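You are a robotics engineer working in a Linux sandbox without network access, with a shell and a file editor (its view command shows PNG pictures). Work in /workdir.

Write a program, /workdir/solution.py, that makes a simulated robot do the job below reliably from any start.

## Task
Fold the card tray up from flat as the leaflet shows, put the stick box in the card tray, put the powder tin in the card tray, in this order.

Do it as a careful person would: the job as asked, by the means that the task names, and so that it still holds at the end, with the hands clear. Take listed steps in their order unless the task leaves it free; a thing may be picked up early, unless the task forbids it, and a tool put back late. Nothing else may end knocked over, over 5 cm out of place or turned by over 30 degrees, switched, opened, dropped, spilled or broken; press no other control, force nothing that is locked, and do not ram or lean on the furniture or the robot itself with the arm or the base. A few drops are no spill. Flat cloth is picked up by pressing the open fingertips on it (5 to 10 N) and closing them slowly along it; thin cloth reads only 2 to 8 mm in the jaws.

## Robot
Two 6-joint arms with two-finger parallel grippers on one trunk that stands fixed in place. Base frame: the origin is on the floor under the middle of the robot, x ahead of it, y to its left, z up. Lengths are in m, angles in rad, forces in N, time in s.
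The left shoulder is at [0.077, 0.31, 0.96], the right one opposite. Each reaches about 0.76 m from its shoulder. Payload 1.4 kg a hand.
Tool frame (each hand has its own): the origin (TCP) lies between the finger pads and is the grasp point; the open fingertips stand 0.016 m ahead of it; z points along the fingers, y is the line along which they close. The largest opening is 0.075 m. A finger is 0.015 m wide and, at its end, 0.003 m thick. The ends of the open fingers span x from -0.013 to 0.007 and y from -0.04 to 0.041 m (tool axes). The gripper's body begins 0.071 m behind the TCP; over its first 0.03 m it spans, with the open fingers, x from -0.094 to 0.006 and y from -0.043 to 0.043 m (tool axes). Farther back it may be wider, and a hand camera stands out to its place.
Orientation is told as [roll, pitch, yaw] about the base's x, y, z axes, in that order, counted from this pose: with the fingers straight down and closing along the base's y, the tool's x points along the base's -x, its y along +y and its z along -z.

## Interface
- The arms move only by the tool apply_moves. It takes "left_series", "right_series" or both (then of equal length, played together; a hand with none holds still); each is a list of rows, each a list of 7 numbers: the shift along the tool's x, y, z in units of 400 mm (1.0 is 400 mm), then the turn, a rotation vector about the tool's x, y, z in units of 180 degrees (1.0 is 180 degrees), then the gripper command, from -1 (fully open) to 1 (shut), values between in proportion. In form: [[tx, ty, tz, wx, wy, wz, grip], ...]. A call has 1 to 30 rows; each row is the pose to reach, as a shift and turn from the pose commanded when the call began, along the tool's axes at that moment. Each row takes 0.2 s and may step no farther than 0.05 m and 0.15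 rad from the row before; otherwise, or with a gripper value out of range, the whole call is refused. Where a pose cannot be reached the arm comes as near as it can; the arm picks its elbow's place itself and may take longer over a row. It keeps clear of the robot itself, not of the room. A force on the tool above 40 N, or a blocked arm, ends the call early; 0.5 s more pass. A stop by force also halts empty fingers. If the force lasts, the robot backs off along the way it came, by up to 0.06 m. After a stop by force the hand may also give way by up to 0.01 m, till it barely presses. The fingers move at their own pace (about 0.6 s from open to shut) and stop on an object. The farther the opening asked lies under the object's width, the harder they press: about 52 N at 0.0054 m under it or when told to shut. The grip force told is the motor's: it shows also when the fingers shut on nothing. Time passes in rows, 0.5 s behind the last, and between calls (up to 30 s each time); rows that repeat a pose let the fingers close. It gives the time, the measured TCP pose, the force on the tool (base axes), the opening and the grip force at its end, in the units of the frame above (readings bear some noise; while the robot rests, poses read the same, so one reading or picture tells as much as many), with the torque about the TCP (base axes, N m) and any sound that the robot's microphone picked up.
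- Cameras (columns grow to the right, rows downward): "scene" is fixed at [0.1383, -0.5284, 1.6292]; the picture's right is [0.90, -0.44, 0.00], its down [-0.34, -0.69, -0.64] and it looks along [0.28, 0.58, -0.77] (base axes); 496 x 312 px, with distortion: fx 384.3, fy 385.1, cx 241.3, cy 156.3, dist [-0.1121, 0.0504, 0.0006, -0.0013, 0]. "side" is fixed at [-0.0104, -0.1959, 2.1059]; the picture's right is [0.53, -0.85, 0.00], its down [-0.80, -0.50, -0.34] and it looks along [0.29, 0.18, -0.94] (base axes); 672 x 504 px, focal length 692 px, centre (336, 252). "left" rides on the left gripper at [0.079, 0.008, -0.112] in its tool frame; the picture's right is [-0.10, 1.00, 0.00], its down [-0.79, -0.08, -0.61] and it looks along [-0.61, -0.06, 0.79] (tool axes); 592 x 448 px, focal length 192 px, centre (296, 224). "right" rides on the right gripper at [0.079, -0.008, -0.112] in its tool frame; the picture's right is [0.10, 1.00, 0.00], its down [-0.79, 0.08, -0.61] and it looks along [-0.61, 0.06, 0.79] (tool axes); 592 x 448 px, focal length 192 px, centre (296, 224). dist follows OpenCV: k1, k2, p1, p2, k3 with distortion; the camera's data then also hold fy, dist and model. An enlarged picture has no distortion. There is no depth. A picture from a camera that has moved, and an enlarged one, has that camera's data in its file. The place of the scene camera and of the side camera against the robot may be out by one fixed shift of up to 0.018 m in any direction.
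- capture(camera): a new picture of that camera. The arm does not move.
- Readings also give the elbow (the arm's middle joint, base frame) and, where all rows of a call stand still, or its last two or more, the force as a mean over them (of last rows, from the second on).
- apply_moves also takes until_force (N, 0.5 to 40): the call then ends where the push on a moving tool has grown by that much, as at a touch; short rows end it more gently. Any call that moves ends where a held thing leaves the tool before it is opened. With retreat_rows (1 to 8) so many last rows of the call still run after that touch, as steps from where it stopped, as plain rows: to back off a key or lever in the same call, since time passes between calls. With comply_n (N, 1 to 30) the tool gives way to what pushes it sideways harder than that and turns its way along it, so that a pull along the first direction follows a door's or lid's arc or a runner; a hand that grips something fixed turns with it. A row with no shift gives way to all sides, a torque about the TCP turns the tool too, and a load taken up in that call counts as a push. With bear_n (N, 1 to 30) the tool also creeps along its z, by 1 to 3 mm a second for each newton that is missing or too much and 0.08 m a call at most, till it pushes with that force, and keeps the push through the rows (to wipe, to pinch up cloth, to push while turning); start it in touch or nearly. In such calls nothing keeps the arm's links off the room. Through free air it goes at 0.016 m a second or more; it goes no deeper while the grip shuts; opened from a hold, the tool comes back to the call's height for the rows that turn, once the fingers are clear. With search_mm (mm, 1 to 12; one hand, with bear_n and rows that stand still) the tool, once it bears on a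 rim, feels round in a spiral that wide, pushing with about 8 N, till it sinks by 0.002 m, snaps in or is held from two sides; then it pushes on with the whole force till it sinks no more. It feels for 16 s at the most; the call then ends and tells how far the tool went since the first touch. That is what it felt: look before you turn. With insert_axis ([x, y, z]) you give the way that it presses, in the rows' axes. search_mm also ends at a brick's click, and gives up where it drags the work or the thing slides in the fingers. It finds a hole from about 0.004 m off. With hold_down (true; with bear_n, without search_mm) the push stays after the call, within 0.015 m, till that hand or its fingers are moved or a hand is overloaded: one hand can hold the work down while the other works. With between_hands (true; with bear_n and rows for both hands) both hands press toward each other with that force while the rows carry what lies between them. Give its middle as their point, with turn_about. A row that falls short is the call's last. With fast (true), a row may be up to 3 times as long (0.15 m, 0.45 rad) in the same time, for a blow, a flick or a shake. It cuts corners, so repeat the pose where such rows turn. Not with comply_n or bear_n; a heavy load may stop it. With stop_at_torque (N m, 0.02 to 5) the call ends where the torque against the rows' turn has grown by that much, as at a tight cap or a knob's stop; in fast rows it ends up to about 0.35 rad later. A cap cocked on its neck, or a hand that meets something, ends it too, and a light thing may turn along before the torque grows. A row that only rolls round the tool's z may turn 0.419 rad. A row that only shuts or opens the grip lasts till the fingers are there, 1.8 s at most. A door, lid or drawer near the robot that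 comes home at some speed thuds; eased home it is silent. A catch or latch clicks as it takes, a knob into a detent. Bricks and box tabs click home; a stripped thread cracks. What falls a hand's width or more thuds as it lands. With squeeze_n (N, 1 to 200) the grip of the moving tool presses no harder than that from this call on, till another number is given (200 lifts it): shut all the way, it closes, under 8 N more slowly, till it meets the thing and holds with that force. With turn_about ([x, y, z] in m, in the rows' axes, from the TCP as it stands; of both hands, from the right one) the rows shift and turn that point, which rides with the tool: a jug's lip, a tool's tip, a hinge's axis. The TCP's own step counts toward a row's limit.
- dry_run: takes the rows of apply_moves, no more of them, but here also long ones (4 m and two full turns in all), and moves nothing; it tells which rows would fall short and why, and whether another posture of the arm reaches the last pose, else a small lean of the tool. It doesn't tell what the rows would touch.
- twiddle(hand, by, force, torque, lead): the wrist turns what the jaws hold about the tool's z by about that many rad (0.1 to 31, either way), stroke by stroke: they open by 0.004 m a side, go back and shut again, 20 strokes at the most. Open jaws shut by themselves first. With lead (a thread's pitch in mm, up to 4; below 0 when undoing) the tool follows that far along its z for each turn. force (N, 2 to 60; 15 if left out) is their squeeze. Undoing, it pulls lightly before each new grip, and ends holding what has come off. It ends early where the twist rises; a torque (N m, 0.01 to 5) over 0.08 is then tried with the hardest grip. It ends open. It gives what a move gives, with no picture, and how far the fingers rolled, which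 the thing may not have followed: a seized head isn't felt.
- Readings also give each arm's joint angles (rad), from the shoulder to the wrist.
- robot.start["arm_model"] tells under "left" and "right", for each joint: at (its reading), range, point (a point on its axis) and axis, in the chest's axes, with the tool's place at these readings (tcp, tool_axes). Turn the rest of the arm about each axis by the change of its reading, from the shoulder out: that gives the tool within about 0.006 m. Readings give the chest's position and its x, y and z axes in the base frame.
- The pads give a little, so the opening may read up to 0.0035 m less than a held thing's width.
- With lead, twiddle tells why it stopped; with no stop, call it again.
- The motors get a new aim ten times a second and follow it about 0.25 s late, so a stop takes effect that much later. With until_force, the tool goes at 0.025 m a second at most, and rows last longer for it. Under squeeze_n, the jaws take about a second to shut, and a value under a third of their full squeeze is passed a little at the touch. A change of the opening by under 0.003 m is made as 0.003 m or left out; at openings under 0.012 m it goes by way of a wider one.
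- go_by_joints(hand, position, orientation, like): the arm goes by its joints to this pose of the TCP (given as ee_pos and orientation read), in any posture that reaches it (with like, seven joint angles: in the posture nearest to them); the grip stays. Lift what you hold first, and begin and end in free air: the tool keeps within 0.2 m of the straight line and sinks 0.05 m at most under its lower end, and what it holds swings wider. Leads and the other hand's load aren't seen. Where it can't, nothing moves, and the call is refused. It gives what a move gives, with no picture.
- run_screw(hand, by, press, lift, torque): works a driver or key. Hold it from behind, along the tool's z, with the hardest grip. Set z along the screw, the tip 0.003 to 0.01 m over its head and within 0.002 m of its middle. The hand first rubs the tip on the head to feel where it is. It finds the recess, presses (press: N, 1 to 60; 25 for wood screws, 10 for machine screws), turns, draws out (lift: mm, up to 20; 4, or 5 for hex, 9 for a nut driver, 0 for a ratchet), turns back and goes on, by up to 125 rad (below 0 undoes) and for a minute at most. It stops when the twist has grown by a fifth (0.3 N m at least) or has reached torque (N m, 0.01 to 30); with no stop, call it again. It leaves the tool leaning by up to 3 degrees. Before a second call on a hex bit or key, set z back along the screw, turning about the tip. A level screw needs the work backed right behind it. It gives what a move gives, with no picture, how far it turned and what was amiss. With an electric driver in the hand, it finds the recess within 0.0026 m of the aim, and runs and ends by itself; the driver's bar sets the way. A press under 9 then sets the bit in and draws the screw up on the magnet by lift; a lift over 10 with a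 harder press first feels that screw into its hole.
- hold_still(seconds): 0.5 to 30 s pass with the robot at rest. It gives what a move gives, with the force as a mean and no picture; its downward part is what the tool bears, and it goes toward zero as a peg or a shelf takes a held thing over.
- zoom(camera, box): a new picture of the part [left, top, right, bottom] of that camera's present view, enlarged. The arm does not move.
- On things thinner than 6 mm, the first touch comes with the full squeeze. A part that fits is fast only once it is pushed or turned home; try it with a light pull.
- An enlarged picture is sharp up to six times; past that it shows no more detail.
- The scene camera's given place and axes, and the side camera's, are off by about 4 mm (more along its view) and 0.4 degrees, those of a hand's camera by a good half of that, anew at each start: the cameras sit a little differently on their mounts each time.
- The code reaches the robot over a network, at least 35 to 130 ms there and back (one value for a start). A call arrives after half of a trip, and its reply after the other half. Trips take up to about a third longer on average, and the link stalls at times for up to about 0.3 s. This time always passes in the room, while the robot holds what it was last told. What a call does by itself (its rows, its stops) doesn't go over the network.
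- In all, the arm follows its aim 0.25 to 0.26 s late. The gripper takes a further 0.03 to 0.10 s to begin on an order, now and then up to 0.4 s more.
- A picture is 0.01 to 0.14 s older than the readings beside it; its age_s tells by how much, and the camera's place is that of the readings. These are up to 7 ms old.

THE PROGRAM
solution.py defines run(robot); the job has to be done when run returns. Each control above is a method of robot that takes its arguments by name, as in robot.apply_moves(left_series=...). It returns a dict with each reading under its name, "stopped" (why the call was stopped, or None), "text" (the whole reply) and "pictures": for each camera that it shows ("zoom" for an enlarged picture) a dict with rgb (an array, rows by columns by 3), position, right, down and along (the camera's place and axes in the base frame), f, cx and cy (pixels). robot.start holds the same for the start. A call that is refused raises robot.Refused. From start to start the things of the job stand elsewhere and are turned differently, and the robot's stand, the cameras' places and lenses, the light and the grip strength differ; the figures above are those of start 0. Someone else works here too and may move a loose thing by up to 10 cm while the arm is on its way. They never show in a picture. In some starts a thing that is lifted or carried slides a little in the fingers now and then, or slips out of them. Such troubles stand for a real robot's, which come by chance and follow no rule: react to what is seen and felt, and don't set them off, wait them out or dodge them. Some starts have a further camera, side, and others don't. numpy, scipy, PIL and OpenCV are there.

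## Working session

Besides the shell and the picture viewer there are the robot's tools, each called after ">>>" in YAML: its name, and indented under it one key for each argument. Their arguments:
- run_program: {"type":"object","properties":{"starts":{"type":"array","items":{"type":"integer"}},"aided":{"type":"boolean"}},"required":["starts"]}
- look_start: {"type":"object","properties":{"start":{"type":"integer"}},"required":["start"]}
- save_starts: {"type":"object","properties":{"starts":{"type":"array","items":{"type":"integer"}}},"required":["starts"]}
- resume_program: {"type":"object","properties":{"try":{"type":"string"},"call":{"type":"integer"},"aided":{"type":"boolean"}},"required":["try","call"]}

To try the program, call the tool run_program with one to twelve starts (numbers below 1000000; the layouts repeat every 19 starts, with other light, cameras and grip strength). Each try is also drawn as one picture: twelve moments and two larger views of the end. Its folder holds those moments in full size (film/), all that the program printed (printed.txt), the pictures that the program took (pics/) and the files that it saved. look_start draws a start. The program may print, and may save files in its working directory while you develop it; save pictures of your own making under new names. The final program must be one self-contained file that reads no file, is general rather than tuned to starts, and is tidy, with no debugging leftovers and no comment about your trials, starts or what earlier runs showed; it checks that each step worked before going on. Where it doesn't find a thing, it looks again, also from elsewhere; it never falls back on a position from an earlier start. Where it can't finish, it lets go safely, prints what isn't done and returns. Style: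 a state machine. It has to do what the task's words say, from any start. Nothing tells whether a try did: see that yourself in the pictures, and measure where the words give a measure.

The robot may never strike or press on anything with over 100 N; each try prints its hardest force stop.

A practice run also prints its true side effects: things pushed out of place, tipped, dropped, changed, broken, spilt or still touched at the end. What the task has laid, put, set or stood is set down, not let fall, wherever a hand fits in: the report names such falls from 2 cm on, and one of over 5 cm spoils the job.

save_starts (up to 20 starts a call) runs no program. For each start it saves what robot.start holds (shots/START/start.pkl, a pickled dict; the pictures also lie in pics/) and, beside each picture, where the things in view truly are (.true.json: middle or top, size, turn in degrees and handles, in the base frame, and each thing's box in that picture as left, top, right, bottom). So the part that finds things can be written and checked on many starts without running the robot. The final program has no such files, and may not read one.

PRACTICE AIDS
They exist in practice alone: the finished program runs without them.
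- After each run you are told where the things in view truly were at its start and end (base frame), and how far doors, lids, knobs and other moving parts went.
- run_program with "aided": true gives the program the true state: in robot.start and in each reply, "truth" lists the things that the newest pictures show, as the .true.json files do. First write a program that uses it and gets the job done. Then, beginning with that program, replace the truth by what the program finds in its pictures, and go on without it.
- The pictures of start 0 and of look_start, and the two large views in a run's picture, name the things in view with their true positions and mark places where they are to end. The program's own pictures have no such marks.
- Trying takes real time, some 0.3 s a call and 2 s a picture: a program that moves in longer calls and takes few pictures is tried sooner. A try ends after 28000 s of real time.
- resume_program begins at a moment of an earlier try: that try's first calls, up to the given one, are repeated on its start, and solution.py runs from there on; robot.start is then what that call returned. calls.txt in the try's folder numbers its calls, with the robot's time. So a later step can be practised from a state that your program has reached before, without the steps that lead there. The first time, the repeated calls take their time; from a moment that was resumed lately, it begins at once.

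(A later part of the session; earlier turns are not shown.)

View /workdir/runs/086_start123/film.png

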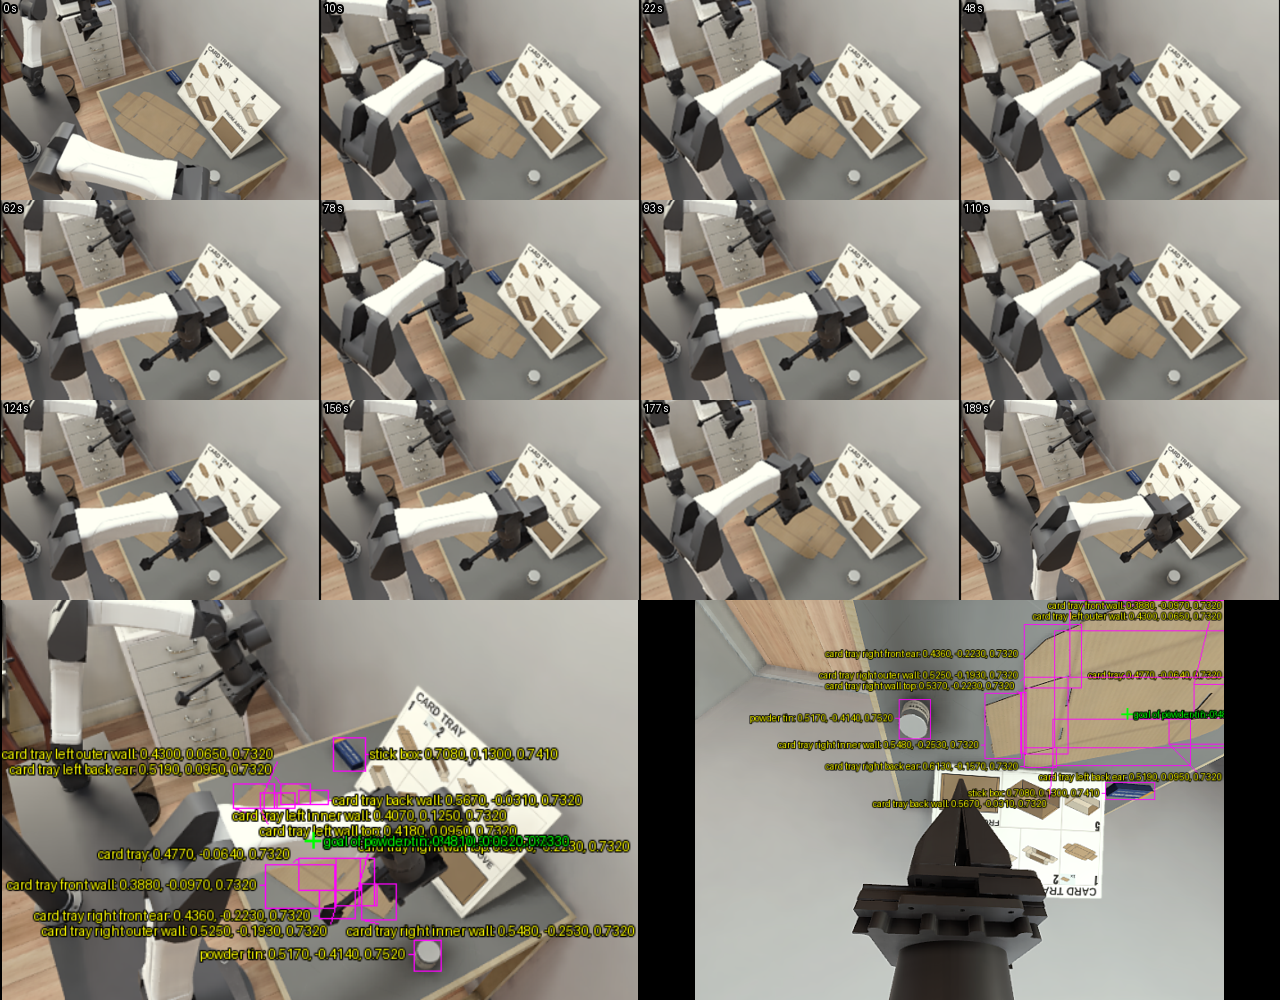

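View /workdir/runs/086_start124/film.png

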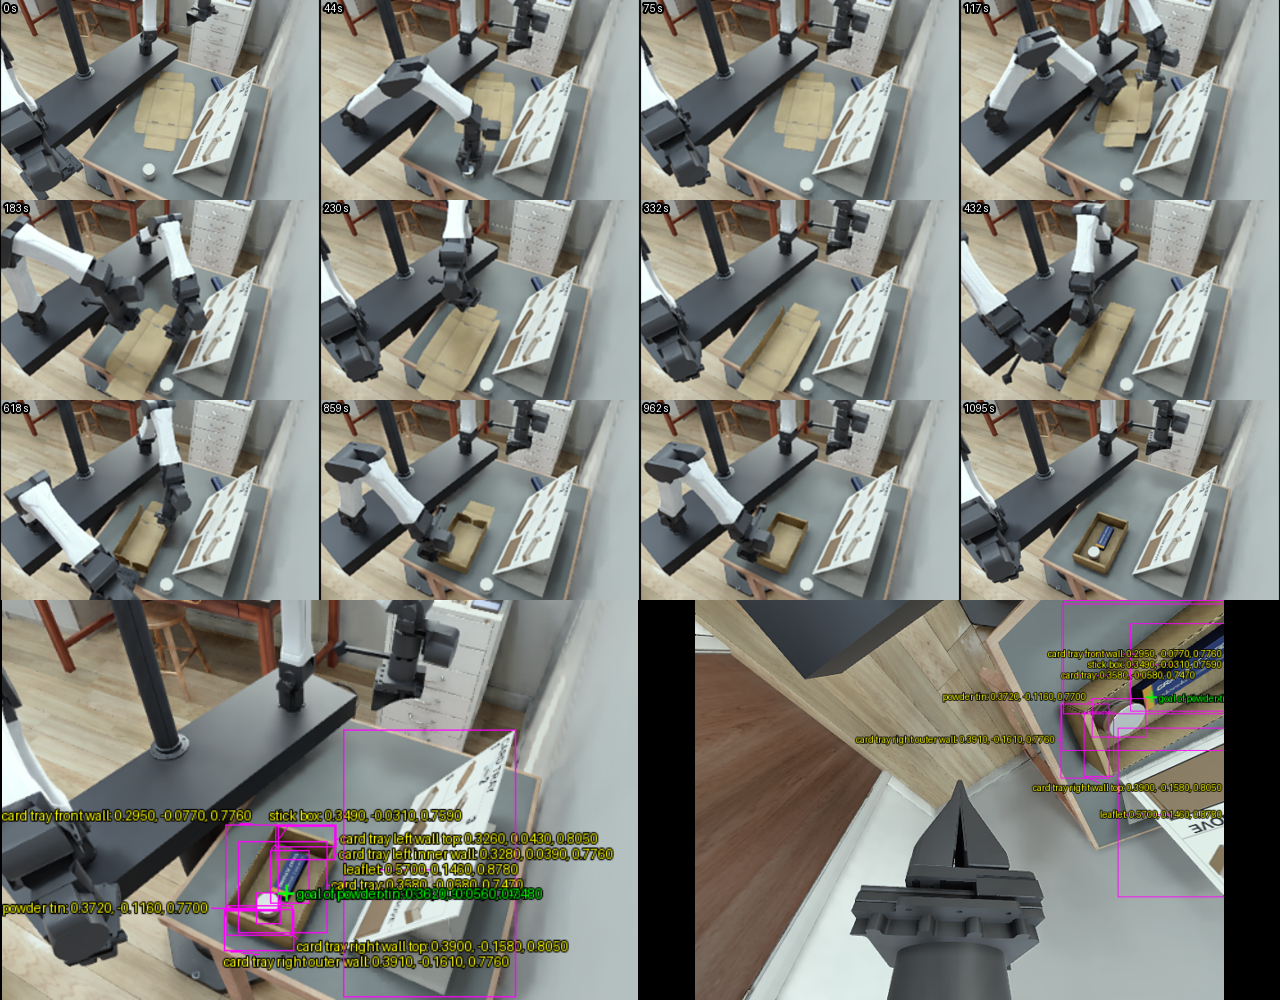

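```bash
cd /workdir; cp solution.py dev/solution_086.py; ls runs/086_start123 runs/086_start123/pics | head -80; cat src/d_sight.py
```

```text
runs/086_start123:
calls.txt
film
film.png
pics
printed.txt
solution.py

runs/086_start123/pics:
000_left.json
000_left.png
000_right.json
000_right.png
000_scene.json
000_scene.png
000_side.json
000_side.png
001_left.json
001_left.png
003_left.json
003_left.png
005_left.json
005_left.png
007_left.json
007_left.png
008_right.json
008_right.png
011_right.json
011_right.png
013_right.json
013_right.png
016_right.json
016_right.png
019_left.json
019_left.png
020_right.json
020_right.png
024_left.json
024_left.png
025_right.json
025_right.png
029_left.json
029_left.png
030_right.json
030_right.png
034_left.json
034_left.png
035_right.json
035_right.png
039_left.json
039_left.png
040_right.json
040_right.png
044_left.json
044_left.png
045_right.json
045_right.png
049_left.json
049_left.png
050_right.json
050_right.png
054_left.json
054_left.png
055_right.json
055_right.png
059_left.json
059_left.png
060_right.json
060_right.png
064_left.json
064_left.png
065_right.json
065_right.png
069_left.json
069_left.png
070_right.json
070_right.png
074_left.json
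074_left.png
075_right.json
# ---------------------------------------------------------------------------------- pictures

def sample(image, pixels):
    """The image's two channels at these pixels; NaN outside it."""
    count = pixels.size // 2
    grid = np.resize(np.clip(pixels, -1e4, 1e4).astype(np.float32), (count // 1024 + 1, 1024, 2))
    found = cv2.remap(image, grid, None, cv2.INTER_LINEAR, borderValue=(np.nan,) * 4)
    return found.reshape(-1, 2)[:count].reshape(pixels.shape)


class View:
    """A picture from a hand's camera, as logarithms of brightness and warmth; NaN where an arm is."""

    def __init__(self, picture, tip, mount=0 * Z, covers=()):
        self.rgb, self.tip = picture['rgb'], tip
        self.focal, self.centre = picture['f'], vec(picture['cx'], picture['cy']) - 0.5
        axes = np.stack([picture[axis] for axis in ('right', 'down', 'along')], 1)
        self.read = Frame(picture['position'] + mount, Rotation.from_matrix(axes).as_matrix())
        red, green, blue = cv2.split(cv2.GaussianBlur(self.rgb.astype(np.float32), (0, 0), 0.6) + 12)
        self.tones = cv2.merge([np.log((red + green + blue) / 3 + 40), np.log((0.7 * red + 0.3 * green) / blue)])
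        mask = np.zeros(red.shape, np.uint8)
        for points in covers:
            points = points[(points - self.read.pos) @ self.read.rot[:, 2] > 0.02]
            if len(points) > 2:
                cv2.fillConvexPoly(mask, cv2.convexHull(self.pixels(self.read, points).astype(np.int32)), 1)
        self.tones[mask > 0] = np.nan

    def camera(self, error, frame=BASE):
        """Where the camera truly is, in that frame."""
        spin = turn(np.radians(error[3:]))
        pos = self.tip + error[:3] / 1000 + spin @ (self.read.pos - self.tip)
        return Frame((pos - frame.pos) @ frame.rot, frame.rot.T @ spin @ self.read.rot)

    def pixels(self, camera, points):
        local = (points - camera.pos) @ camera.rot
        return local[..., :2] / np.maximum(local[..., 2:], 1e-4) * self.focal + self.centre

    def at(self, camera, points):
        return sample(self.tones, self.pixels(camera, points))


# ---------------------------------------------------------------------------------- finding outlines

# Points on an outline (mm), the way out at each, and a judge of the tones inside less those outside.
# Where the outline faces the camera, it lies `drop` mm lower.
Pattern = namedtuple('Pattern', 'points outward judge drop', defaults=(0,))


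def any_step(difference):
    size = np.hypot(difference[..., 0], difference[..., 1])
    return size / (size + 0.12)


def step_of(brighter, warmer):
    return lambda difference: np.clip(difference @ (brighter, warmer), -1, 1)


def lines(judge, count, *sides):
    return Pattern(np.vstack([np.linspace(start, end, count) for start, end, _ in sides]),
                   np.repeat([outward for _, _, outward in sides], count, 0), judge)


def dark_box(difference):
    """Both long sides have to be darker and bluer than the ground; either end may bear a bright band."""
    marks = step_of(-1, -2)(difference)
    return np.hstack([np.minimum(marks[:, :8], marks[:, 8:16])] * 2 + [abs(marks[:, 16:]) / 2])


def on_tin(angle, height):
    return 22 * swung(U, V, angle) + height * Z


BOX, TIN, LEAFLET = 'stick box', 'powder tin', 'leaflet'
SIZES = {BOX: vec(105, 36, 22), TIN: vec(44, 44, 44)}
LEAFLET_SIZE, LEAFLET_UP = vec(420, 6, 328), swung(Z, V, 35)
BOX_TOP = lines(dark_box, 4, *[((u, sv * 18, 22), (u + 33, sv * 18, 22), sv * V) for sv in (-1, 1) for u in (-38, 5)],
                *[((su * 52.5, -14, 22), (su * 52.5, 14, 22), su * U) for su in (-1, 1)])._replace(drop=22)
# Short pieces of the edges of the tin's lid, foot and sides, as seen from along u.
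TIN_EDGES = vec(*[(on_tin(angle - 1, z), on_tin(angle + 1, z)) for z, half in ((44, 175), (0, 70)) for angle in range(-half, half + 1, 10)],
                *[(on_tin(angle, z - 0.4), on_tin(angle, z + 0.4)) for angle in (-85, 85) for z in range(4, 41, 6)])
FOOTPRINTS = {BOX: BOX_TOP.points * (1, 1, 0), TIN: vec(*(on_tin(angle, 0) for angle in range(0, 360, 15)))}
OPEN_FINGERS = lines(any_step, 8, *[(vec(*start) * (1, side, 1), vec(*end) * (1, side, 1), V) for side in (-1, 1) for start, end in (
    ((5, 40.5, 14), (5, 44.4, -8)), ((2.8, 37.4, 16), (-12, 38.5, 16)), ((-14, 38.6, 13), (-26, 38.4, -4)))])
LEAFLET_FOOT = lines(step_of(7, -4), 10, (-200 * U, -10 * U, -V), (10 * U, 200 * U, -V),
                     *[(su * 210 * U + 10 * LEAFLET_UP, su * 210 * U + 120 * LEAFLET_UP, su * U) for su in (-1, 1)])
CONVINCING = {BOX: 0.15, TIN: 0.35}
WITHIN_REACH = vec(0.46, 0, 0.74)
TABLE_RIM = lines(step_of(0, -5), 40, (-300 * U, 300 * U, V))


def grid(middle, step, *spans):
    return middle + np.stack(np.meshgrid(*(np.arange(-span, span + step / 2, step) for span in spans)), -1).reshape(-1, 3)


def search(sights, pattern, places, yaws, width):
    """For each yaw the score and frame of the place where the pattern fits best; the best of them first."""
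    found = []
    for yaw in yaws:
        points, outward = places[:, None] + pattern.points @ yawed(yaw).T / 1000, pattern.outward @ yawed(yaw).T / 1000
        marks = []
        for view, camera in sights:
            facing = ((camera.pos - points) * outward).sum(-1) > 0
            rim = points - (pattern.drop * facing)[..., None] * Z / 1000
            inside, outside = (view.pixels(camera, rim + way * outward) for way in (-width, width))
            blur = 0.7 * unit(outside - inside)
            marks.append(pattern.judge(sample(view.tones, inside - blur) - sample(view.tones, outside + blur)))
        marks = np.hstack(marks)
        scores = np.nansum(marks, 1) / (np.isfinite(marks).sum(1) + len(pattern.points) / 2)
        found.append((scores.max(), Frame(places[scores.argmax()], yawed(yaw))))
    return sorted(found, key=lambda entry: -entry[0])


def find_mount(sights):
    """How far, in tool axes, the camera sits from its given place, judged by the open fingers."""
    shift = 0 * Z
    for step in (0.001, 0.0002):
        shift = search(sights, OPEN_FINGERS, grid(shift, step, *[8 * step] * 3), [0], 0.25)[0][1].pos
    return -shift


def find_box(sight, places):
    score, foot = search([sight], BOX_TOP, places, range(0, 180, 15), 4)[0]
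    for step, length, turns in ((2, 0.07, range(-12, 13, 3)), (1, 0.008, range(-4, 5))):
        places = foot.pos + grid(0 * Z, step / 1000, length, 0.007 * step, 0) @ foot.rot.T
        score, foot = search([sight], BOX_TOP, places, heading(foot.rot[:, 0]) + vec(*turns), step + 0.5)[0]
    return score, foot


def find_tin(sight, places):
    """The tin is shiny, so only the directions of its edges count; doubled angles make them lose their sign."""
    view, camera = sight
    slope = (cv2.Sobel(view.tones, -1, 1, 0) + 1j * cv2.Sobel(view.tones, -1, 0, 1)) * (1, 2) / 8
    doubled = (slope ** 2).sum(-1)
    grain = cv2.merge([doubled.real, doubled.imag]) / ((abs(slope) ** 2).sum(-1, keepdims=True) + 1e-4)

    def rate(image, spots, power):
        toward = unit((camera.pos - spots) * (1, 1, 0))
        axes = np.stack([toward, np.cross(Z, toward), Z + 0 * toward], 1) / 1000
        start, end = (view.pixels(camera, spots[:, None] + TIN_EDGES[:, k] @ axes) for k in (0, 1))
        marks = -(sample(image, (start + end) / 2) @ (1, -1j) * (unit(end - start) @ (1, 1j)) ** 2).real
        return np.nansum(marks ** power, 1) / np.maximum(np.isfinite(marks).sum(1), 0.8 * len(TIN_EDGES))

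    likely = places[np.argsort(-rate(cv2.GaussianBlur(grain, (0, 0), 1), places, 1))[:60]]
    places = (likely[:, None] + grid(0 * Z, 0.001, 0.003, 0.003, 0)).reshape(-1, 3)
    scores = rate(grain, places, 3)
    return scores.max(), Frame(places[scores.argmax()], np.eye(3))


def find_thing(sight, name, places):
    """How well the box or the tin was seen, which counts for less from afar, and its block."""
    score, foot = (find_box if name == BOX else find_tin)(sight, places)
    return score - math.dist(sight[1].pos, foot.pos) / 3, Block(foot.pos + SIZES[name] * Z / 2000, foot.rot, SIZES[name] / 2000)


def find_leaflet(sights, tray):
    """The leaflet leans behind the blank."""
    places = grid(tray.pos + 0.25 * U, 0.012, 0.2, 0.3, 0)
    score, foot = search(sights, LEAFLET_FOOT, places, range(-144, -35, 3), 9)[0]
    return score, Block(foot.pos + foot.rot @ LEAFLET_UP * LEAFLET_SIZE[2] / 2000,
                        foot.rot @ np.stack([U, np.cross(LEAFLET_UP, U), LEAFLET_UP], 1), LEAFLET_SIZE / 2000)


def find_rims(sights, tray):
    """Those of the table's front and side edges that are in sight, as frames whose v points off the table."""
    def rim(yaw):
        return search(sights, TABLE_RIM, tray.pos + np.outer(np.arange(0.08, 0.7, 0.005), yawed(yaw) @ V), [yaw], 6)[0]

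    tables = [[rim(yaw + side) for side in (0, 90, 180)] for yaw in range(-50, 51)]
    return [frame for score, frame in max(tables, key=lambda table: sum(score for score, _ in table)) if score > 0.15]


# ---------------------------------------------------------------------------------- following the tray

# Short pieces of the tray's edges. Each is a band between two `rims`, which are one line at a crease.
Edges = namedtuple('Edges', 'rims along outward panel fluted')
Match = namedtuple('Match', 'seen rims pixels normal offsets strength worth')
PIECE = 0.009
NAMES = list(panels(dict.fromkeys(HINGES, 0)))
CUT_SIDES = {'wall': (1,), 'ear': (1, 2, 3, 4, 5), 'outer': (0, 2), 'inner': (0, 1, 2)}


def tray_edges(folds):
    rows = []

    def add(start, end, across, outward, tabs=False, fluted=False):
        count = round(math.dist(start, end) / PIECE)
        middles = start + np.outer((np.arange(count) + 0.5) / count, end - start)
        middles += tabs * 0.0032 * np.outer(abs(abs(middles[:, 1]) - 0.035) < 0.013, outward)
        rows.append(np.hstack([middles + across, middles - across,
                               np.tile([*(end - start) / count, *outward, NAMES.index(name), fluted], (count, 1))]))

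    for name, (corners, axes) in panels(folds).items():
        ahead, hinge, normal = axes.T
        for side in CUT_SIDES.get(name[0], ()):
            start, end = corners[side], corners[(side + 1) % len(corners)]
            step, tabs = unit(end - start) @ axes, (name[0], side) == ('inner', 1)
            add(start, end, normal * CARD / 2000, hinge * step[0] - ahead * step[1], tabs, side < 3 and not tabs)
        if name in folds:
            half = min(folds[name], 120) / 2
            for depth in (1 / math.cos(math.radians(half)), -1):
                shift = swung(normal, ahead, half) * depth * CARD / 2000
                add(corners[0] + shift, corners[1 if name[0] == 'ear' else 3] + shift, 0 * Z, 0 * Z)
        else:
            for su, sv in itertools.product((-1, 1), repeat=2):
                add(vec(su * 102.3, sv * 21.3, CARD) / 1000, vec(su * 102.3, sv * 49.2, CARD) / 1000, 0.0023 * U, Z)
    rows = np.vstack(rows)
    return Edges(rows[:, :6].reshape(-1, 2, 3), rows[:, 6:9], rows[:, 9:12], rows[:, 12].astype(int), rows[:, 13] > 0)


def behind_card(points, eye, sheets, reach):
    """Which rays from the eye meet one of the sheets before `reach` times the way to the points."""
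    hidden, rays = np.zeros(len(points), bool), points - eye
    for corners, axes in sheets:
        share = (corners[0] - eye) @ axes[:, 2] / (rays @ axes[:, 2] + 1e-12)
        hits, outline = (eye + rays * share[:, None]) @ axes[:, :2], corners @ axes[:, :2]
        outward = (np.roll(outline, -1, 0) - outline) @ [[0, 1], [-1, 0]]
        hidden |= (share > 0) & (share < reach) & (hits @ outward.T < (outline * outward).sum(1)).all(1)
    return hidden


def edges_from(eye, folds):
    """The tray's edges from there: the rims that show, a way across, which are in sight and which are outline."""
    edges, sheets = tray_edges(folds), panels(folds).values()
    rays = edges.rims.mean(1) - eye
    nearer = np.linalg.norm(edges.rims - eye, axis=2).argmin(1)
    rims = np.stack([nearer, np.where((edges.outward * rays).sum(1) < 0, 1 - nearer, nearer)], 1)
    edges = edges._replace(rims=np.take_along_axis(edges.rims, rims[..., None], 1))
    points, across = edges.rims.mean(1) - 0.001 * unit(rays), unit(np.cross(edges.along, rays))
    bent = np.array([folds.get(name, 0) > 25 for name in NAMES])[edges.panel]
    shown = (edges.outward.any(1) | bent) & ~behind_card(points, eye, sheets, 1)
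    before, beyond = (behind_card(points + way * across, eye, sheets, 9) for way in (-0.005, 0.005))
    return edges, rims, across * np.where(beyond, -1, 1)[:, None], shown, before != beyond


def match_edges(view, camera, folds, reach):
    """For each piece in sight, how much the picture looks like it at offsets of up to `reach` pixels."""
    edges, rims, across, shown, outline = edges_from(camera.pos, folds)
    seen = np.flatnonzero(shown & np.isfinite(view.at(camera, edges.rims.mean(1))[:, 0]))
    ends, along = edges.rims[seen], edges.along[seen]
    line = view.pixels(camera, ends.mean(1)[:, None] + along[:, None] * np.linspace(-0.4, 0.4, 5)[:, None])
    pixels, normal = line[:, 2], unit((across[seen] @ camera.rot)[:, :2])
    half = np.minimum(abs(((view.pixels(camera, ends[:, 0]) - pixels) * normal).sum(1)), 5)
    offsets = np.arange(-reach - 9, reach + 9.1, 0.5)
    patch = sample(view.tones, line[:, :, None] + offsets[:, None] * normal[:, None, None])
    profile, flutes = patch.mean(1), patch[:, :, 18:-18, 0].var(1)
    if not len(seen):
        raise Lost('the tray is out of sight')

    def at(shift):
        columns = np.arange(18, len(offsets) - 18) + 2 * shift[:, None]
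        return sample(profile, np.stack(np.broadcast_arrays(columns, np.arange(len(seen))[:, None]), -1))

    strength = sum(any_step((at(rim + 0.8) - at(rim - 0.8)) * (1, 1.5)) for rim in (-half, half)) / 2
    cooler = (at(-half - 2.5) - at(half + 2.5))[..., 1] / 0.25
    strength *= np.where(outline[seen, None], np.clip(0.4 + cooler, 0.1, 1), np.clip(1.6 - abs(cooler), 0.3, 1))
    strength = np.maximum(strength, ((half > 1.5) & edges.fluted[seen])[:, None] * flutes / (flutes + 0.02))
    # Pieces that fall on one another in the picture share their say.
    apart, run = pixels - pixels[:, None], (line[:, 4] - line[:, 0]) / 0.8
    overlap = (np.maximum(1 - abs(apply(apart, run)) / (run ** 2).sum(1)[:, None], 0)
               * np.exp(-(apply(apart, normal) / (2.5 + half + half[:, None])) ** 2) * (normal @ normal.T) ** 4)
    worth = np.minimum(np.linalg.norm(run, axis=1) / 8, 1.5) / overlap.sum(1)
    return Match(seen, rims[seen], pixels, normal, offsets[18:-18], np.nan_to_num(strength), worth)


class Fit:
    """Fits the arms' faults (36), the tray's place (4) and its folds to a view, given their covariance.

    `link` takes these unknowns to what the view depends on: the hand's error (6), the place and the folds.
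    """

    def __init__(self, view, error, link, tray, folds, doubt):
        self.view, self.error, self.link, self.tray, self.folds, self.doubt = view, error, link, tray, folds, doubt
        self.change = np.zeros(len(doubt))

    def state(self, more=0):
        change = self.link @ self.change + more
        return (self.error + change[:6], Frame(self.tray.pos + change[6:9] / 1000, yawed(change[9]) @ self.tray.rot),
                {hinge: self.folds[hinge] + step for hinge, step in zip(HINGES, change[10:])})

    def match(self, reach, angles=()):
        error, tray, folds = self.state()
        return match_edges(self.view, self.view.camera(error, tray), folds | dict(angles), reach)

    def rate(self, reach, angles=()):
        match = self.match(reach, angles)
        return (np.minimum(match.strength.max(1), 0.6) - 0.27) @ match.worth

    def slopes(self, match):
        """Pixels that each piece moves sideways for a unit of each unknown."""
        columns, rims = [], tray_edges(self.state()[2]).rims
        for index, nudge in enumerate(np.eye(len(self.link)) / 100):
            error, tray, folds = self.state(nudge)
            moved = tray_edges(folds).rims if index >= 10 else rims
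            pixels = self.view.pixels(self.view.camera(error, tray), moved[match.seen[:, None], match.rims].mean(1))
            columns.append(100 * ((pixels - match.pixels) * match.normal).sum(1))
        return np.stack(columns, 1) @ self.link

    def refine(self, reaches=(28, 12, 5)):
        """Each round starts from several guesses, draws each to the nearest edges and keeps the best."""
        prior, spread = np.linalg.inv(self.doubt), np.linalg.cholesky(self.doubt).T
        for reach in reaches:
            match = self.match(reach)
            slopes = self.slopes(match)
            peaks = match.strength * (match.strength >= cv2.dilate(match.strength, np.ones((1, 7))))
            order = np.argsort(-peaks)[:, :reach // 3 + 2]
            offsets, peaks = match.offsets[order], np.minimum(np.take_along_axis(peaks, order, 1), 0.6)
            steps = np.random.default_rng(0).normal(size=(2 * reach, len(prior))) @ spread * reach / 28
            steps[0] = 0
            for blur in np.geomspace(reach / 3, max(reach / 12, 0.8), 12):
                weights = peaks ** 4 * np.exp(-((offsets - (steps @ slopes.T)[..., None]) / blur) ** 2 / 2)
                weights *= match.worth[:, None] / (weights.sum(2, keepdims=True) + 0.015)
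                information = slopes.T * weights.sum(2)[:, None] @ slopes / (2 + blur ** 2) + prior
                pull = (weights * offsets).sum(2) @ slopes / (2 + blur ** 2) - self.change @ prior
                steps = np.linalg.solve(information, pull[..., None])[..., 0]
            changes = self.change + steps
            best = np.argmax(weights.sum((1, 2)) - (changes @ prior * changes).sum(1) / 4)
            self.change = changes[best]
        match = self.match(1)
        self.doubt_left = np.linalg.inv((information[best] + information[best].T) / 2)
        edges = tray_edges(self.state()[2])
        self.found, self.panel, self.points = match.strength.max(1) > 0.33, edges.panel[match.seen], edges.rims[match.seen, 0]
        self.score = self.rate(1)
        return self

    def scan(self, hinges, trials, margin):
        """Tries other angles for these hinges. Those far from the present ones have to win by the margin."""
        trials = [dict(zip(hinges, np.ravel(angles))) for angles in trials]
        free = np.r_[np.zeros(40), [hinge in hinges for hinge in HINGES]]
        doubt, rivals = self.doubt + np.diag(64 * free), [(self.score, self)]
        scores = vec(*(self.rate(4, angles) for angles in trials)) - self.rate(4)
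        for index in np.argsort(-scores)[:min(3, sum(scores > 0))]:
            rival = Fit(self.view, self.error, self.link, self.tray, self.folds | trials[index], doubt)
            rival.change = self.change * (1 - free)
            folds = rival.refine((10, 5)).state()[2]
            leap = sum(abs(folds[hinge] - self.folds[hinge]) for hinge in hinges)
            rivals.append((rival.score - np.interp(leap, (10, 40), (0.4, margin)), rival))
        return max(rivals, key=lambda entry: entry[0])[1]

    def share_found(self, world):
        """The share of the pieces in sight that were found; against the wooden floor they need not show."""
        error, tray, _ = self.state()
        eye = self.view.camera(error, tray).pos
        ground = eye + (self.points - eye) * eye[2] / (eye - self.points)[:, 2:]
        return self.found.sum() / max(1, sum(self.found | (world.on_table(tray.pos + ground @ tray.rot.T) > 0)))

    def pieces(self, names):
        return np.isin(self.panel, [NAMES.index(name) for name in names])

    def lost(self, names):
        """Whether these panels are in sight but not where they are thought to be."""
        found = self.found[self.pieces(names)]
        return len(found) > 5 and found.mean() < 0.55


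def likely_places(view, error, tray, folds, span, turns):
    """Places round the tray's last one where its outline parts warm card from cool table."""
    edges, _, across, shown, outline = edges_from(view.camera(error, tray).pos, folds)
    pieces = np.flatnonzero(shown & outline)[::2]
    pattern = Pattern(1000 * edges.rims[pieces].mean(1), across[pieces], step_of(0, 5))
    yaws = heading(tray.rot[:, 0]) + np.arange(-turns, turns + 1, 4)
    return [place for _, place in search([(view, view.camera(error))], pattern, grid(tray.pos, 0.01, span, span, 0), yaws, 8)[:3]]


class Eyes:
    """Keeps the world, and each hand's error against its readings, up to date from the hands' cameras."""

    PASSING = vec(2, 2, 2, 0.6, 0.6, 0.5)
    FAULTS = np.r_[PASSING, 8, 8, 8, 1, 1, 1, 0.7, 0.7, 0.7, 2, 2, 2]
    CREEP = vec(0.7, 0.7, 0.1, 0.3, *[2] * len(HINGES))
    ADRIFT = vec(15, 15, 0, 5, *[4] * len(HINGES))
    NEAR, FAR = (0.13, 32), (0.28, 48)
    MARGINS = {'wall': 2.5, 'ear': 1.2, 'outer': 2.5}
    TRIALS = {'wall': range(0, 112, 3), 'ear': range(-15, 112, 3),
              'outer': [(outer, bend / 2, bend / 2) for outer in range(0, 91, 5) for bend in range(0, 181, 10)]}

    def __init__(self, arms, world):
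        self.arms, self.world = arms, world
        self.mount, self.unseen, self.seen_folds, self.lost = {}, set(), dict(world.folds), False
        self.doubt = np.diag(np.r_[self.FAULTS, self.FAULTS, 30, 30, 10, 8, np.zeros(len(HINGES))] ** 2)

    def error(self, hand, pose=None):
        """How far the fingertips lie off their reading, at that pose or where they are."""
        return fault_slopes(hand, *(pose or self.arms.pose(hand))[:2]) @ self.world.faults

    def view(self, hand, masked=True):
        arms = self.arms
        picture, tool = arms.call('capture', camera=hand)['pictures'][hand], Frame(*arms.pose(hand))
        own, other = (arm_covers(each, joints(each, *arms.pose(each)), arms.opening(each), margin)
                      for each, margin in ((hand, 0.006), (OTHER[hand], 0.008)))
        return View(picture, tool.pos + tool.rot @ TIP / 1000, tool.rot @ self.mount.get(hand, 0 * Z), (own[:4] + other) * masked)

    def own_fingers(self, hand):
        """A view that shows the fingers, and its camera in the tool's frame."""
        view = self.view(hand, masked=False)
        return view, view.camera(NO_ERROR, Frame(*self.arms.pose(hand)))

    def expect(self, folds=(), slide=4):
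        """Notes what a stroke should have done, and that it may have slid the tray by so many mm."""
        self.world.folds.update(folds)
        self.unseen.update(folds)
        self.doubt += np.diag(np.r_[np.zeros(36), slide, slide, 0, slide / 3, [7 * (hinge in folds) for hinge in HINGES]] ** 2)

    def look(self, hand, thoroughly=False):
        """Finds the tray anew; a thorough look also finds folds that are far off. Gives the view and its camera."""
        world, view = self.world, self.view(hand)
        passing = np.arange(6) + 18 * HANDS.index(hand)
        world.faults[passing] = self.doubt[passing] = self.doubt[:, passing] = 0
        self.doubt[passing, passing] = self.PASSING ** 2
        error, link = self.error(hand), block_diag(fault_slopes(hand, *self.arms.pose(hand)), np.eye(len(self.CREEP)))
        stiff = vec(1, 1, 1, 1, *(0.1 if hinge in world.fast_folds() else 1 for hinge in HINGES))

        def fits(places, folds, spread):
            doubt = self.doubt + np.diag(np.r_[np.zeros(36), spread * stiff] ** 2)
            return [Fit(view, error, link, place, folds, doubt).refine() for place in places]

        if world.tray is None:
            places = likely_places(view, error, Frame(WITHIN_REACH, yawed(-90)), world.folds, *self.FAR)
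            rivals = fits(places, world.folds, self.CREEP)
        else:
            fit, *rivals = fits([world.tray], world.folds, self.CREEP) + fits([world.tray], world.folds, self.ADRIFT)
            if fit.found.mean() < 0.75 or self.doubt[36, 36] > 200:
                for folds in [world.folds] + [self.seen_folds] * (self.seen_folds != world.folds):
                    places = likely_places(view, error, world.tray, folds, *(self.FAR if self.lost else self.NEAR))
                    rivals += fits(places, folds, self.ADRIFT)
            rivals = [fit] + [rival for rival in rivals if rival.score > fit.score + 3]
        fit = max(rivals, key=lambda rival: rival.score)
        for part in PARTS if thoroughly else ():
            fit = self.find_fold(fit, part)
        self.lost = fit.share_found(world) < 0.5
        if self.lost:
            raise Lost(f'the {hand} camera does not find the tray')
        _, world.tray, world.folds = fit.state()
        world.folds.update(world.fast_folds())
        self.seen_folds = dict(world.folds)
        world.faults, self.doubt = world.faults + fit.change[:36], fit.doubt_left
        return view, view.camera(self.error(hand))

    def find_fold(self, fit, part):
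        kind, angle = part[0][0], fit.folds[part[0]]
        if part[0] in self.unseen:
            fit = fit.scan(part, self.TRIALS[kind], self.MARGINS[kind])
        elif fit.lost(part) and angle > 15:
            fit = fit.scan(part, self.TRIALS[kind], 2 * self.MARGINS[kind])
        elif kind == 'wall' and angle > 50:
            fit = fit.scan(part, angle + np.arange(-12, 13, 3), 1)
        if fit.found[fit.pieces(part)].sum() > 6:
            self.unseen -= set(part)
        return fit

    def locate(self, name, sights, span):
        """Finds the box or the tin within `span` of where it was, or of the tray. Tells whether it did.

        A find counts for more where the thing was expected, and where other views find it too.
        """
        world, found = self.world, []
        middle = world.things.get(name, world.tray).pos * (1, 1, 0) + world.tray.pos * Z
        for reach, weight in [(span, 0.8)] + [(0.02, 1.0)] * (name in world.things):
            places = grid(middle, 0.008 if name == BOX else 0.004, reach, reach, 0)
            free = (world.on_table(places) > -0.02) & (world.before_leaflet(places) > 0) & (abs(places[:, 0] - 0.52) < 0.34)
            if name == TIN:
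                free &= block_gap(places, world.things[BOX]) > 0.015
            found += [(*find_thing(sight, name, places[free]), weight) for sight in sights if free.any()]
        score, block = max(((score * (weight + 0.2 * min(sum(math.dist(block.pos, other.pos) < 0.02 for _, other, _ in found), 3)), block)
                            for score, block, weight in found), key=lambda entry: entry[0], default=(0, None))
        if score > CONVINCING[name]:
            world.things[name] = block
        return score > CONVINCING[name]
```

```bash
cd /workdir && head -c 1500 runs/086_start123/calls.txt; echo; cat runs/086_start123/pics/019_left.json; echo; cat src/y_truth.py; cat tools/st.py; grep -n "def before_leaflet" -A12 src/c_plan.py; grep -n "def on_table" -A8 src/c_plan.py; grep -n "before_leaflet" src/*.py
```

```text
1 0.1 s capture
2 1.7 s apply_moves
3 1.8 s capture
4 3.6 s apply_moves
5 3.7 s capture
6 4.9 s apply_moves
7 4.9 s capture
8 5.2 s capture
9 7.2 s apply_moves
10 7.3 s capture
11 9.1 s apply_moves
12 9.2 s capture
13 10.4 s apply_moves
14 10.5 s capture
15 11.5 s apply_moves
16 12.3 s apply_moves
17 12.4 s capture
18 13.8 s capture
19 15.4 s apply_moves
20 16.6 s apply_moves
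21 16.6 s capture
22 17.1 s capture
23 22.5 s apply_moves
24 24.3 s apply_moves
25 24.3 s capture
26 24.8 s capture
27 31.6 s apply_moves
28 33.0 s apply_moves
29 33.1 s capture
30 33.5 s capture
31 42.0 s apply_moves
32 44.4 s apply_moves
33 44.5 s capture
34 44.9 s capture
35 46.6 s apply_moves
36 47.8 s apply_moves
37 47.8 s capture
38 48.3 s capture
39 53.5 s apply_moves
40 55.2 s apply_moves
41 55.3 s capture
42 55.8 s capture
43 62.4 s apply_moves
44 63.7 s apply_moves
45 63.8 s capture
46 64.2 s capture
47 72.6 s apply_moves
48 75.0 s apply_moves
49 75.1 s capture
50 76.1 s capture
51 77.7 s apply_moves
52 78.8 s apply_moves
53 78.9 s capture
54 79.4 s capture
55 84.4 s apply_moves
56 86.2 s apply_moves
57 86.3 s capture
58 86.7 s capture
59 93.3 s apply_moves
60 94.7 s apply_moves
61 94.8 s capture
62 95.2 s capture
63 103.5 s apply_moves
64 105.8 s apply_moves
65 105.9 s capture
66 106.4 s capture
67 107.9 s apply_moves
68 109.6 s apply_moves
69 109.7 s capture
70 110.2 s capture
71 115.5 s apply_moves
72 117.2 s apply_moves
73 117.3 s capture
74 117.8 s capture
75 124.3 s apply_moves
76 125.7 s
{"position": [0.19, 0.1763, 1.1115], "right": [0.0947, 0.9955, 0.0008], "down": [0.7869, -0.0754, 0.6124], "along": [0.6098, -0.0573, -0.7905], "f": 192.1, "cx": 296.0, "cy": 224.0, "age_s": 0.049}


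# ---- dev only: logging against the truth, resume
import re, pickle, os, json, glob, copy, time, traceback
np.set_printoptions(precision=3, suppress=True, linewidth=160)
OLD={}
exec(open('/workdir/dev/lib0.py').read()+open('/workdir/dev/vis0.py').read(),OLD)
STATE=None; STOP_AFTER=None; SLOW=(); MAX_TROUBLE=4
I=lambda v:np.round(v).astype(int)
def say(*a): open('out.txt','a').write(re.sub(r' +',' ',' '.join(str(x) for x in a).replace('array','').replace('np.float64','')).replace('[ ','[')+'\n')
def plain(x):
    if isinstance(x,tuple) and hasattr(x,'_fields'): return ('NT',type(x).__name__,[plain(v) for v in x])
    if isinstance(x,dict): return {k:plain(v) for k,v in x.items()}
    if isinstance(x,(list,tuple)): return type(x)(plain(v) for v in x)
    return copy.copy(x)
def rich(x):
    if isinstance(x,tuple) and len(x)==3 and isinstance(x[0],str) and x[0]=='NT': return globals()[x[1]](*[rich(v) for v in x[2]])
    if isinstance(x,dict): return {k:rich(v) for k,v in x.items()}
    if isinstance(x,(list,tuple)): return type(x)(rich(v) for v in x)
    return copy.copy(x)
def parts(j): return dict(job=j,arms=j.arms,world=j.world,eyes=j.eyes,hands=j.hands)
def snap(j): return plain({n:{k:v for k,v in vars(o).items() if k not in('robot','reading','arms','world','eyes','hands')} for n,o in parts(j).items()})
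def restore(j,st):
    for n,o in parts(j).items(): vars(o).update(rich(st[n]))
def true_folds(T):
    a={}; fl=-1 if T['card tray']['yaw']>0 else 1
    for n,t in T.items():
        if 'now' not in t or not n.startswith('card tray'): continue
        w=n.split()[2:]; su=fl*(1 if 'right' in w else -1); sv=fl*(1 if 'back' in w else -1)
        a[('ear',su,sv) if 'ear' in w else ('outer',su) if 'outer' in w else ('inner',su) if 'inner' in w else ('top',su) if 'top' in w else ('wall',sv)]=t['now']
    return a
def fold_text(a):
    d=lambda *k:'%d'%round(a[k]) if k in a else '?'
    return ('W %s %s'%(d('wall',-1),d('wall',1))+''.join(' %s e %s %s o %s %s %s'%('LR'[su>0],d('ear',su,-1),d('ear',su,1),d('outer',su),d('top',su),d('inner',su)) for su in (-1,1))).replace(' o 0 0 0','').replace(' L e 0 0 R',' R').replace(' R e 0 0','')
class Spy:
    def __init__(s,robot): s.r=robot; s.start=robot.start; s.Refused=robot.Refused; s.n=0; s.log=[]; s.T=OLD['truth'](robot.start); s.marks={}; s.looks=[]; s.state=''; s.bad=0
    def __getattr__(s,name):
        def f(**k):
            s.n+=1; r=getattr(s.r,name)(**k); s.T.update(OLD['truth'](r)); q={a:b for a,b in r.items() if a!='truth'}
            if r.get('pictures'): q['pictures']={c:{a:b for a,b in p.items() if a!='rgb'} for c,p in r['pictures'].items()}
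            s.log.append(dict(n=s.n,name=name,r=q,T=dict(s.T),state=s.state,goal=plain(J.arms.goal)))
            if r.get('heard'): say(' ',s.n,'HEARD',r['heard'])
            for key in r:
                if 'reach' in key or 'clear' in key: say(' ',s.n,key,str(r[key])[-90:])
            return r
        return f
class Enough(Exception): pass
def wrap(cls,name):
    def deco(f):
        old=getattr(cls,name); g=lambda s,*a,**k:f(old,s,*a,**k); g.__name__=name; setattr(cls,name,g)
    return deco
def belief_error(lim=7):
    T=SPY.T
    if not T or J.world.tray is None or FAKE: return ''
    c,R=OLD['tray_truth'](T); t=J.world.tray; d=I((t.pos-c)@R*1000); yaw=math.degrees(rotvec(R.T@t.rot)[2]); tf=true_folds(T); F=dict(J.world.folds)
    for a in (tf,F):
        for su in (-1,1):
            if ('top',su) in a: a['top',su]+=a.pop(('inner',su),0)
    tf={k:v for k,v in tf.items() if k in F}
    bad=[f"{k[0][0]}{''.join('-+'[x>0] for x in k[1:])}={F[k]:.0f}/{tf[k]:.0f}" for k in tf if abs(F[k]-tf[k])>(lim if k[0] in('wall','outer') else 2*lim)]
    off=d-vars(SPY).get('d0',d); SPY.d0=d-off*.85
    if abs(off).max()>8: bad.append(f'tray{I(off)}')
    for n in SIZES:
        if n in J.world.things and n in T and math.dist(J.world.things[n].pos[:2]-t.pos[:2]+c[:2],T[n]['centre'][:2])>.02 and lim<7 and SPY.state[:4] in('surv','pack','clea'): bad.append(f"{n}{I(1000*(J.world.things[n].pos-t.pos+c-T[n]['centre']))}")
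    return 'ERR '+' '.join(bad) if bad else ''
def status():
    T=SPY.T
    if not T or FAKE: t=J.world.tray; return fold_text(J.world.folds)+f' @{I(t.pos[:2]*1000)} {heading(t.rot[:,1]):.0f}' if t else ''
    c,R=OLD['tray_truth'](T); return fold_text(true_folds(T))+f" @{I(c[:2]*1000)} {heading(R[:,1]):.0f}"+(f" tilt {T['card tray']['tilt']}" if T['card tray']['tilt']>1 else '')
def instrument():
    for name in 'survey clear_away slide_blank crease_walls move_tray fold_wall fold_ear raise_end roll_end seat_end pack recover'.split():
        @wrap(Job,name)
        def _(old,s,*a):
            SPY.marks[SPY.n]=snap(s); SPY.state=old.__name__+''.join(' '+str(x) for x in a); n=SPY.n; SPY.plan=''
            try: old(s,*a)
            except Trouble as t:
                say(n,SPY.state,SPY.plan,'TROUBLE',SPY.n,t,'|',status()); SPY.bad+=1
                if SPY.bad>=MAX_TROUBLE: raise Enough()
                raise
            say(n,SPY.state,SPY.plan,'|',status(),belief_error(6))
            if STOP_AFTER and SPY.state.startswith(STOP_AFTER): raise Enough()
    @wrap(Hands,'begin')
    def _(old,s,p):
        st=lambda w:f"{I(w.at[:2])}{round(heading(-w.stance[:,0]))}{I(np.degrees(-w.stance[:2,2]))}"
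        SPY.plan=f"room {p.room:.0f} {p.hand[0]} {st(p.ways[1])}"+(f" pin {st(p.pin)}" if p.pin else ''); return old(s,p)
    @wrap(Eyes,'look')
    def _(old,s,h,**k):
        SPY.looks.append((SPY.n+1,h,snap(J)|k)); r=old(s,h,**k); e=belief_error(12); key=re.sub(r'[-\d ]','',e)
        if e and key!=vars(SPY).get('lasterr'): say('   ',SPY.n,h[0],e)
        SPY.lasterr=key; return r
    @wrap(Hands,'move')
    def _(old,s,h,ways,**o):
        if not(SLOW and SPY.state.startswith(SLOW) and len(ways)>3): return old(s,h,ways,**o)
        for w in ways:
            old(s,h,[w],**o); p,R=s.arms.pose(h); er=s.eyes.error(h); dp,E=er[:3]/1000,turn(np.radians(er[3:])); c,Rt=s.world.tray
            say('  ',SPY.n,h[0],I(w.at),I(Rt.T@((p+dp-c)*1000+R@TIP+E@R@(w.point-TIP))-w.at),'F',I(Rt.T@s.arms.reading[h+'_force']),'w%.0f'%s.arms.opening(h),status())
def main(j): j.run()
def run(robot):
    global SPY,J,FAKE
    FAKE=type(robot).__name__=='Fake'; SPY=Spy(robot); J=Job(SPY); t=time.time(); c=time.process_time()
    if STATE:
        L=pickle.load(open(glob.glob(f'/workdir/runs/{STATE[0]}/log.pkl')[0],'rb')); restore(J,L['marks'][STATE[1]]); SPY.n=STATE[1]; SPY.T=[e for e in L['log'] if e['n']==STATE[1]][0]['T']|SPY.T
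    if not hasattr(Job,'done_'): instrument(); Job.done_=1
    try: main(J)
    except Enough: pass
    except Exception: say(traceback.format_exc()[-900:])
    finally:
        SPY.marks[SPY.n]=snap(J); say('END',SPY.n,'sim %.0f real %.0f cpu %.0f'%(J.arms.reading['time_s'],time.time()-t,time.process_time()-c))
        if not FAKE: pickle.dump(dict(log=SPY.log,marks=SPY.marks,looks=SPY.looks),open('log.pkl','wb'))
"""exec this, then load(run, mark) -> Job"""
import glob,pickle,sys
exec(''.join(open(f).read() for f in sorted(glob.glob('/workdir/src/[a-y]_*.py'))))
def load(run,n):
    global J,L
    L=pickle.load(open(f'/workdir/runs/{run}/log.pkl','rb'))
    r=[e['r'] for e in L['log'] if e['n']<=max(n,1) and 'left_ee_pos' in e['r']][-1]
    class R: start=r
    J=Job(R()); restore(J,L['marks'][n]); return J
def truth_at(n): return [e for e in L['log'] if e['n']<=max(n,1)][-1]['T']
349:    def before_leaflet(self, points):
350-        leaflet = self.things[LEAFLET]
351-        return block_gap(points, Block(leaflet.pos + 0.3 * leaflet.rot[:, 1], leaflet.rot, leaflet.half + 0.3 * V))
352-
353-    def in_tray(self, place):
354-        """A place on the table, in the tray's frame."""
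355-        return Frame((place.pos - self.tray.pos) @ self.tray.rot * (1000, 1000, 0), self.tray.rot.T @ place.rot)
356-
357-    def outline(self, name):
358-        """A thing's footprint in the tray's frame."""
359-        return 1000 * (footprint(name, self.things[name]) - self.tray.pos) @ self.tray.rot[:, :2]
360-
361-    def inside(self, name):
345:    def on_table(self, points):
346-        """How far inside the table's edges these points are."""
347-        return np.min([1 + 0 * points[..., 0]] + [(rim.pos - points) @ rim.rot[:, 1] for rim in self.rims], 0)
348-
349-    def before_leaflet(self, points):
350-        leaflet = self.things[LEAFLET]
351-        return block_gap(points, Block(leaflet.pos + 0.3 * leaflet.rot[:, 1], leaflet.rot, leaflet.half + 0.3 * V))
352-
353-    def in_tray(self, place):
src/c_plan.py:349:    def before_leaflet(self, points):
src/c_plan.py:386:                                        (self.before_leaflet(ring(0.165, 0.11)).min() - 0.03) / 0.005], 0)]
src/c_plan.py:398:        room = np.min([self.before_leaflet(outline)] + [block_gap(outline, self.things[name]) + 0.015 for name in SIZES], (0, -1))
src/c_plan.py:413:                           self.before_leaflet(points).min(-1) - 0.03, block_gap(points, other).min(-1) - 0.03,
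src/d_sight.py:459:            free = (world.on_table(places) > -0.02) & (world.before_leaflet(places) > 0) & (abs(places[:, 0] - 0.52) < 0.34)
```

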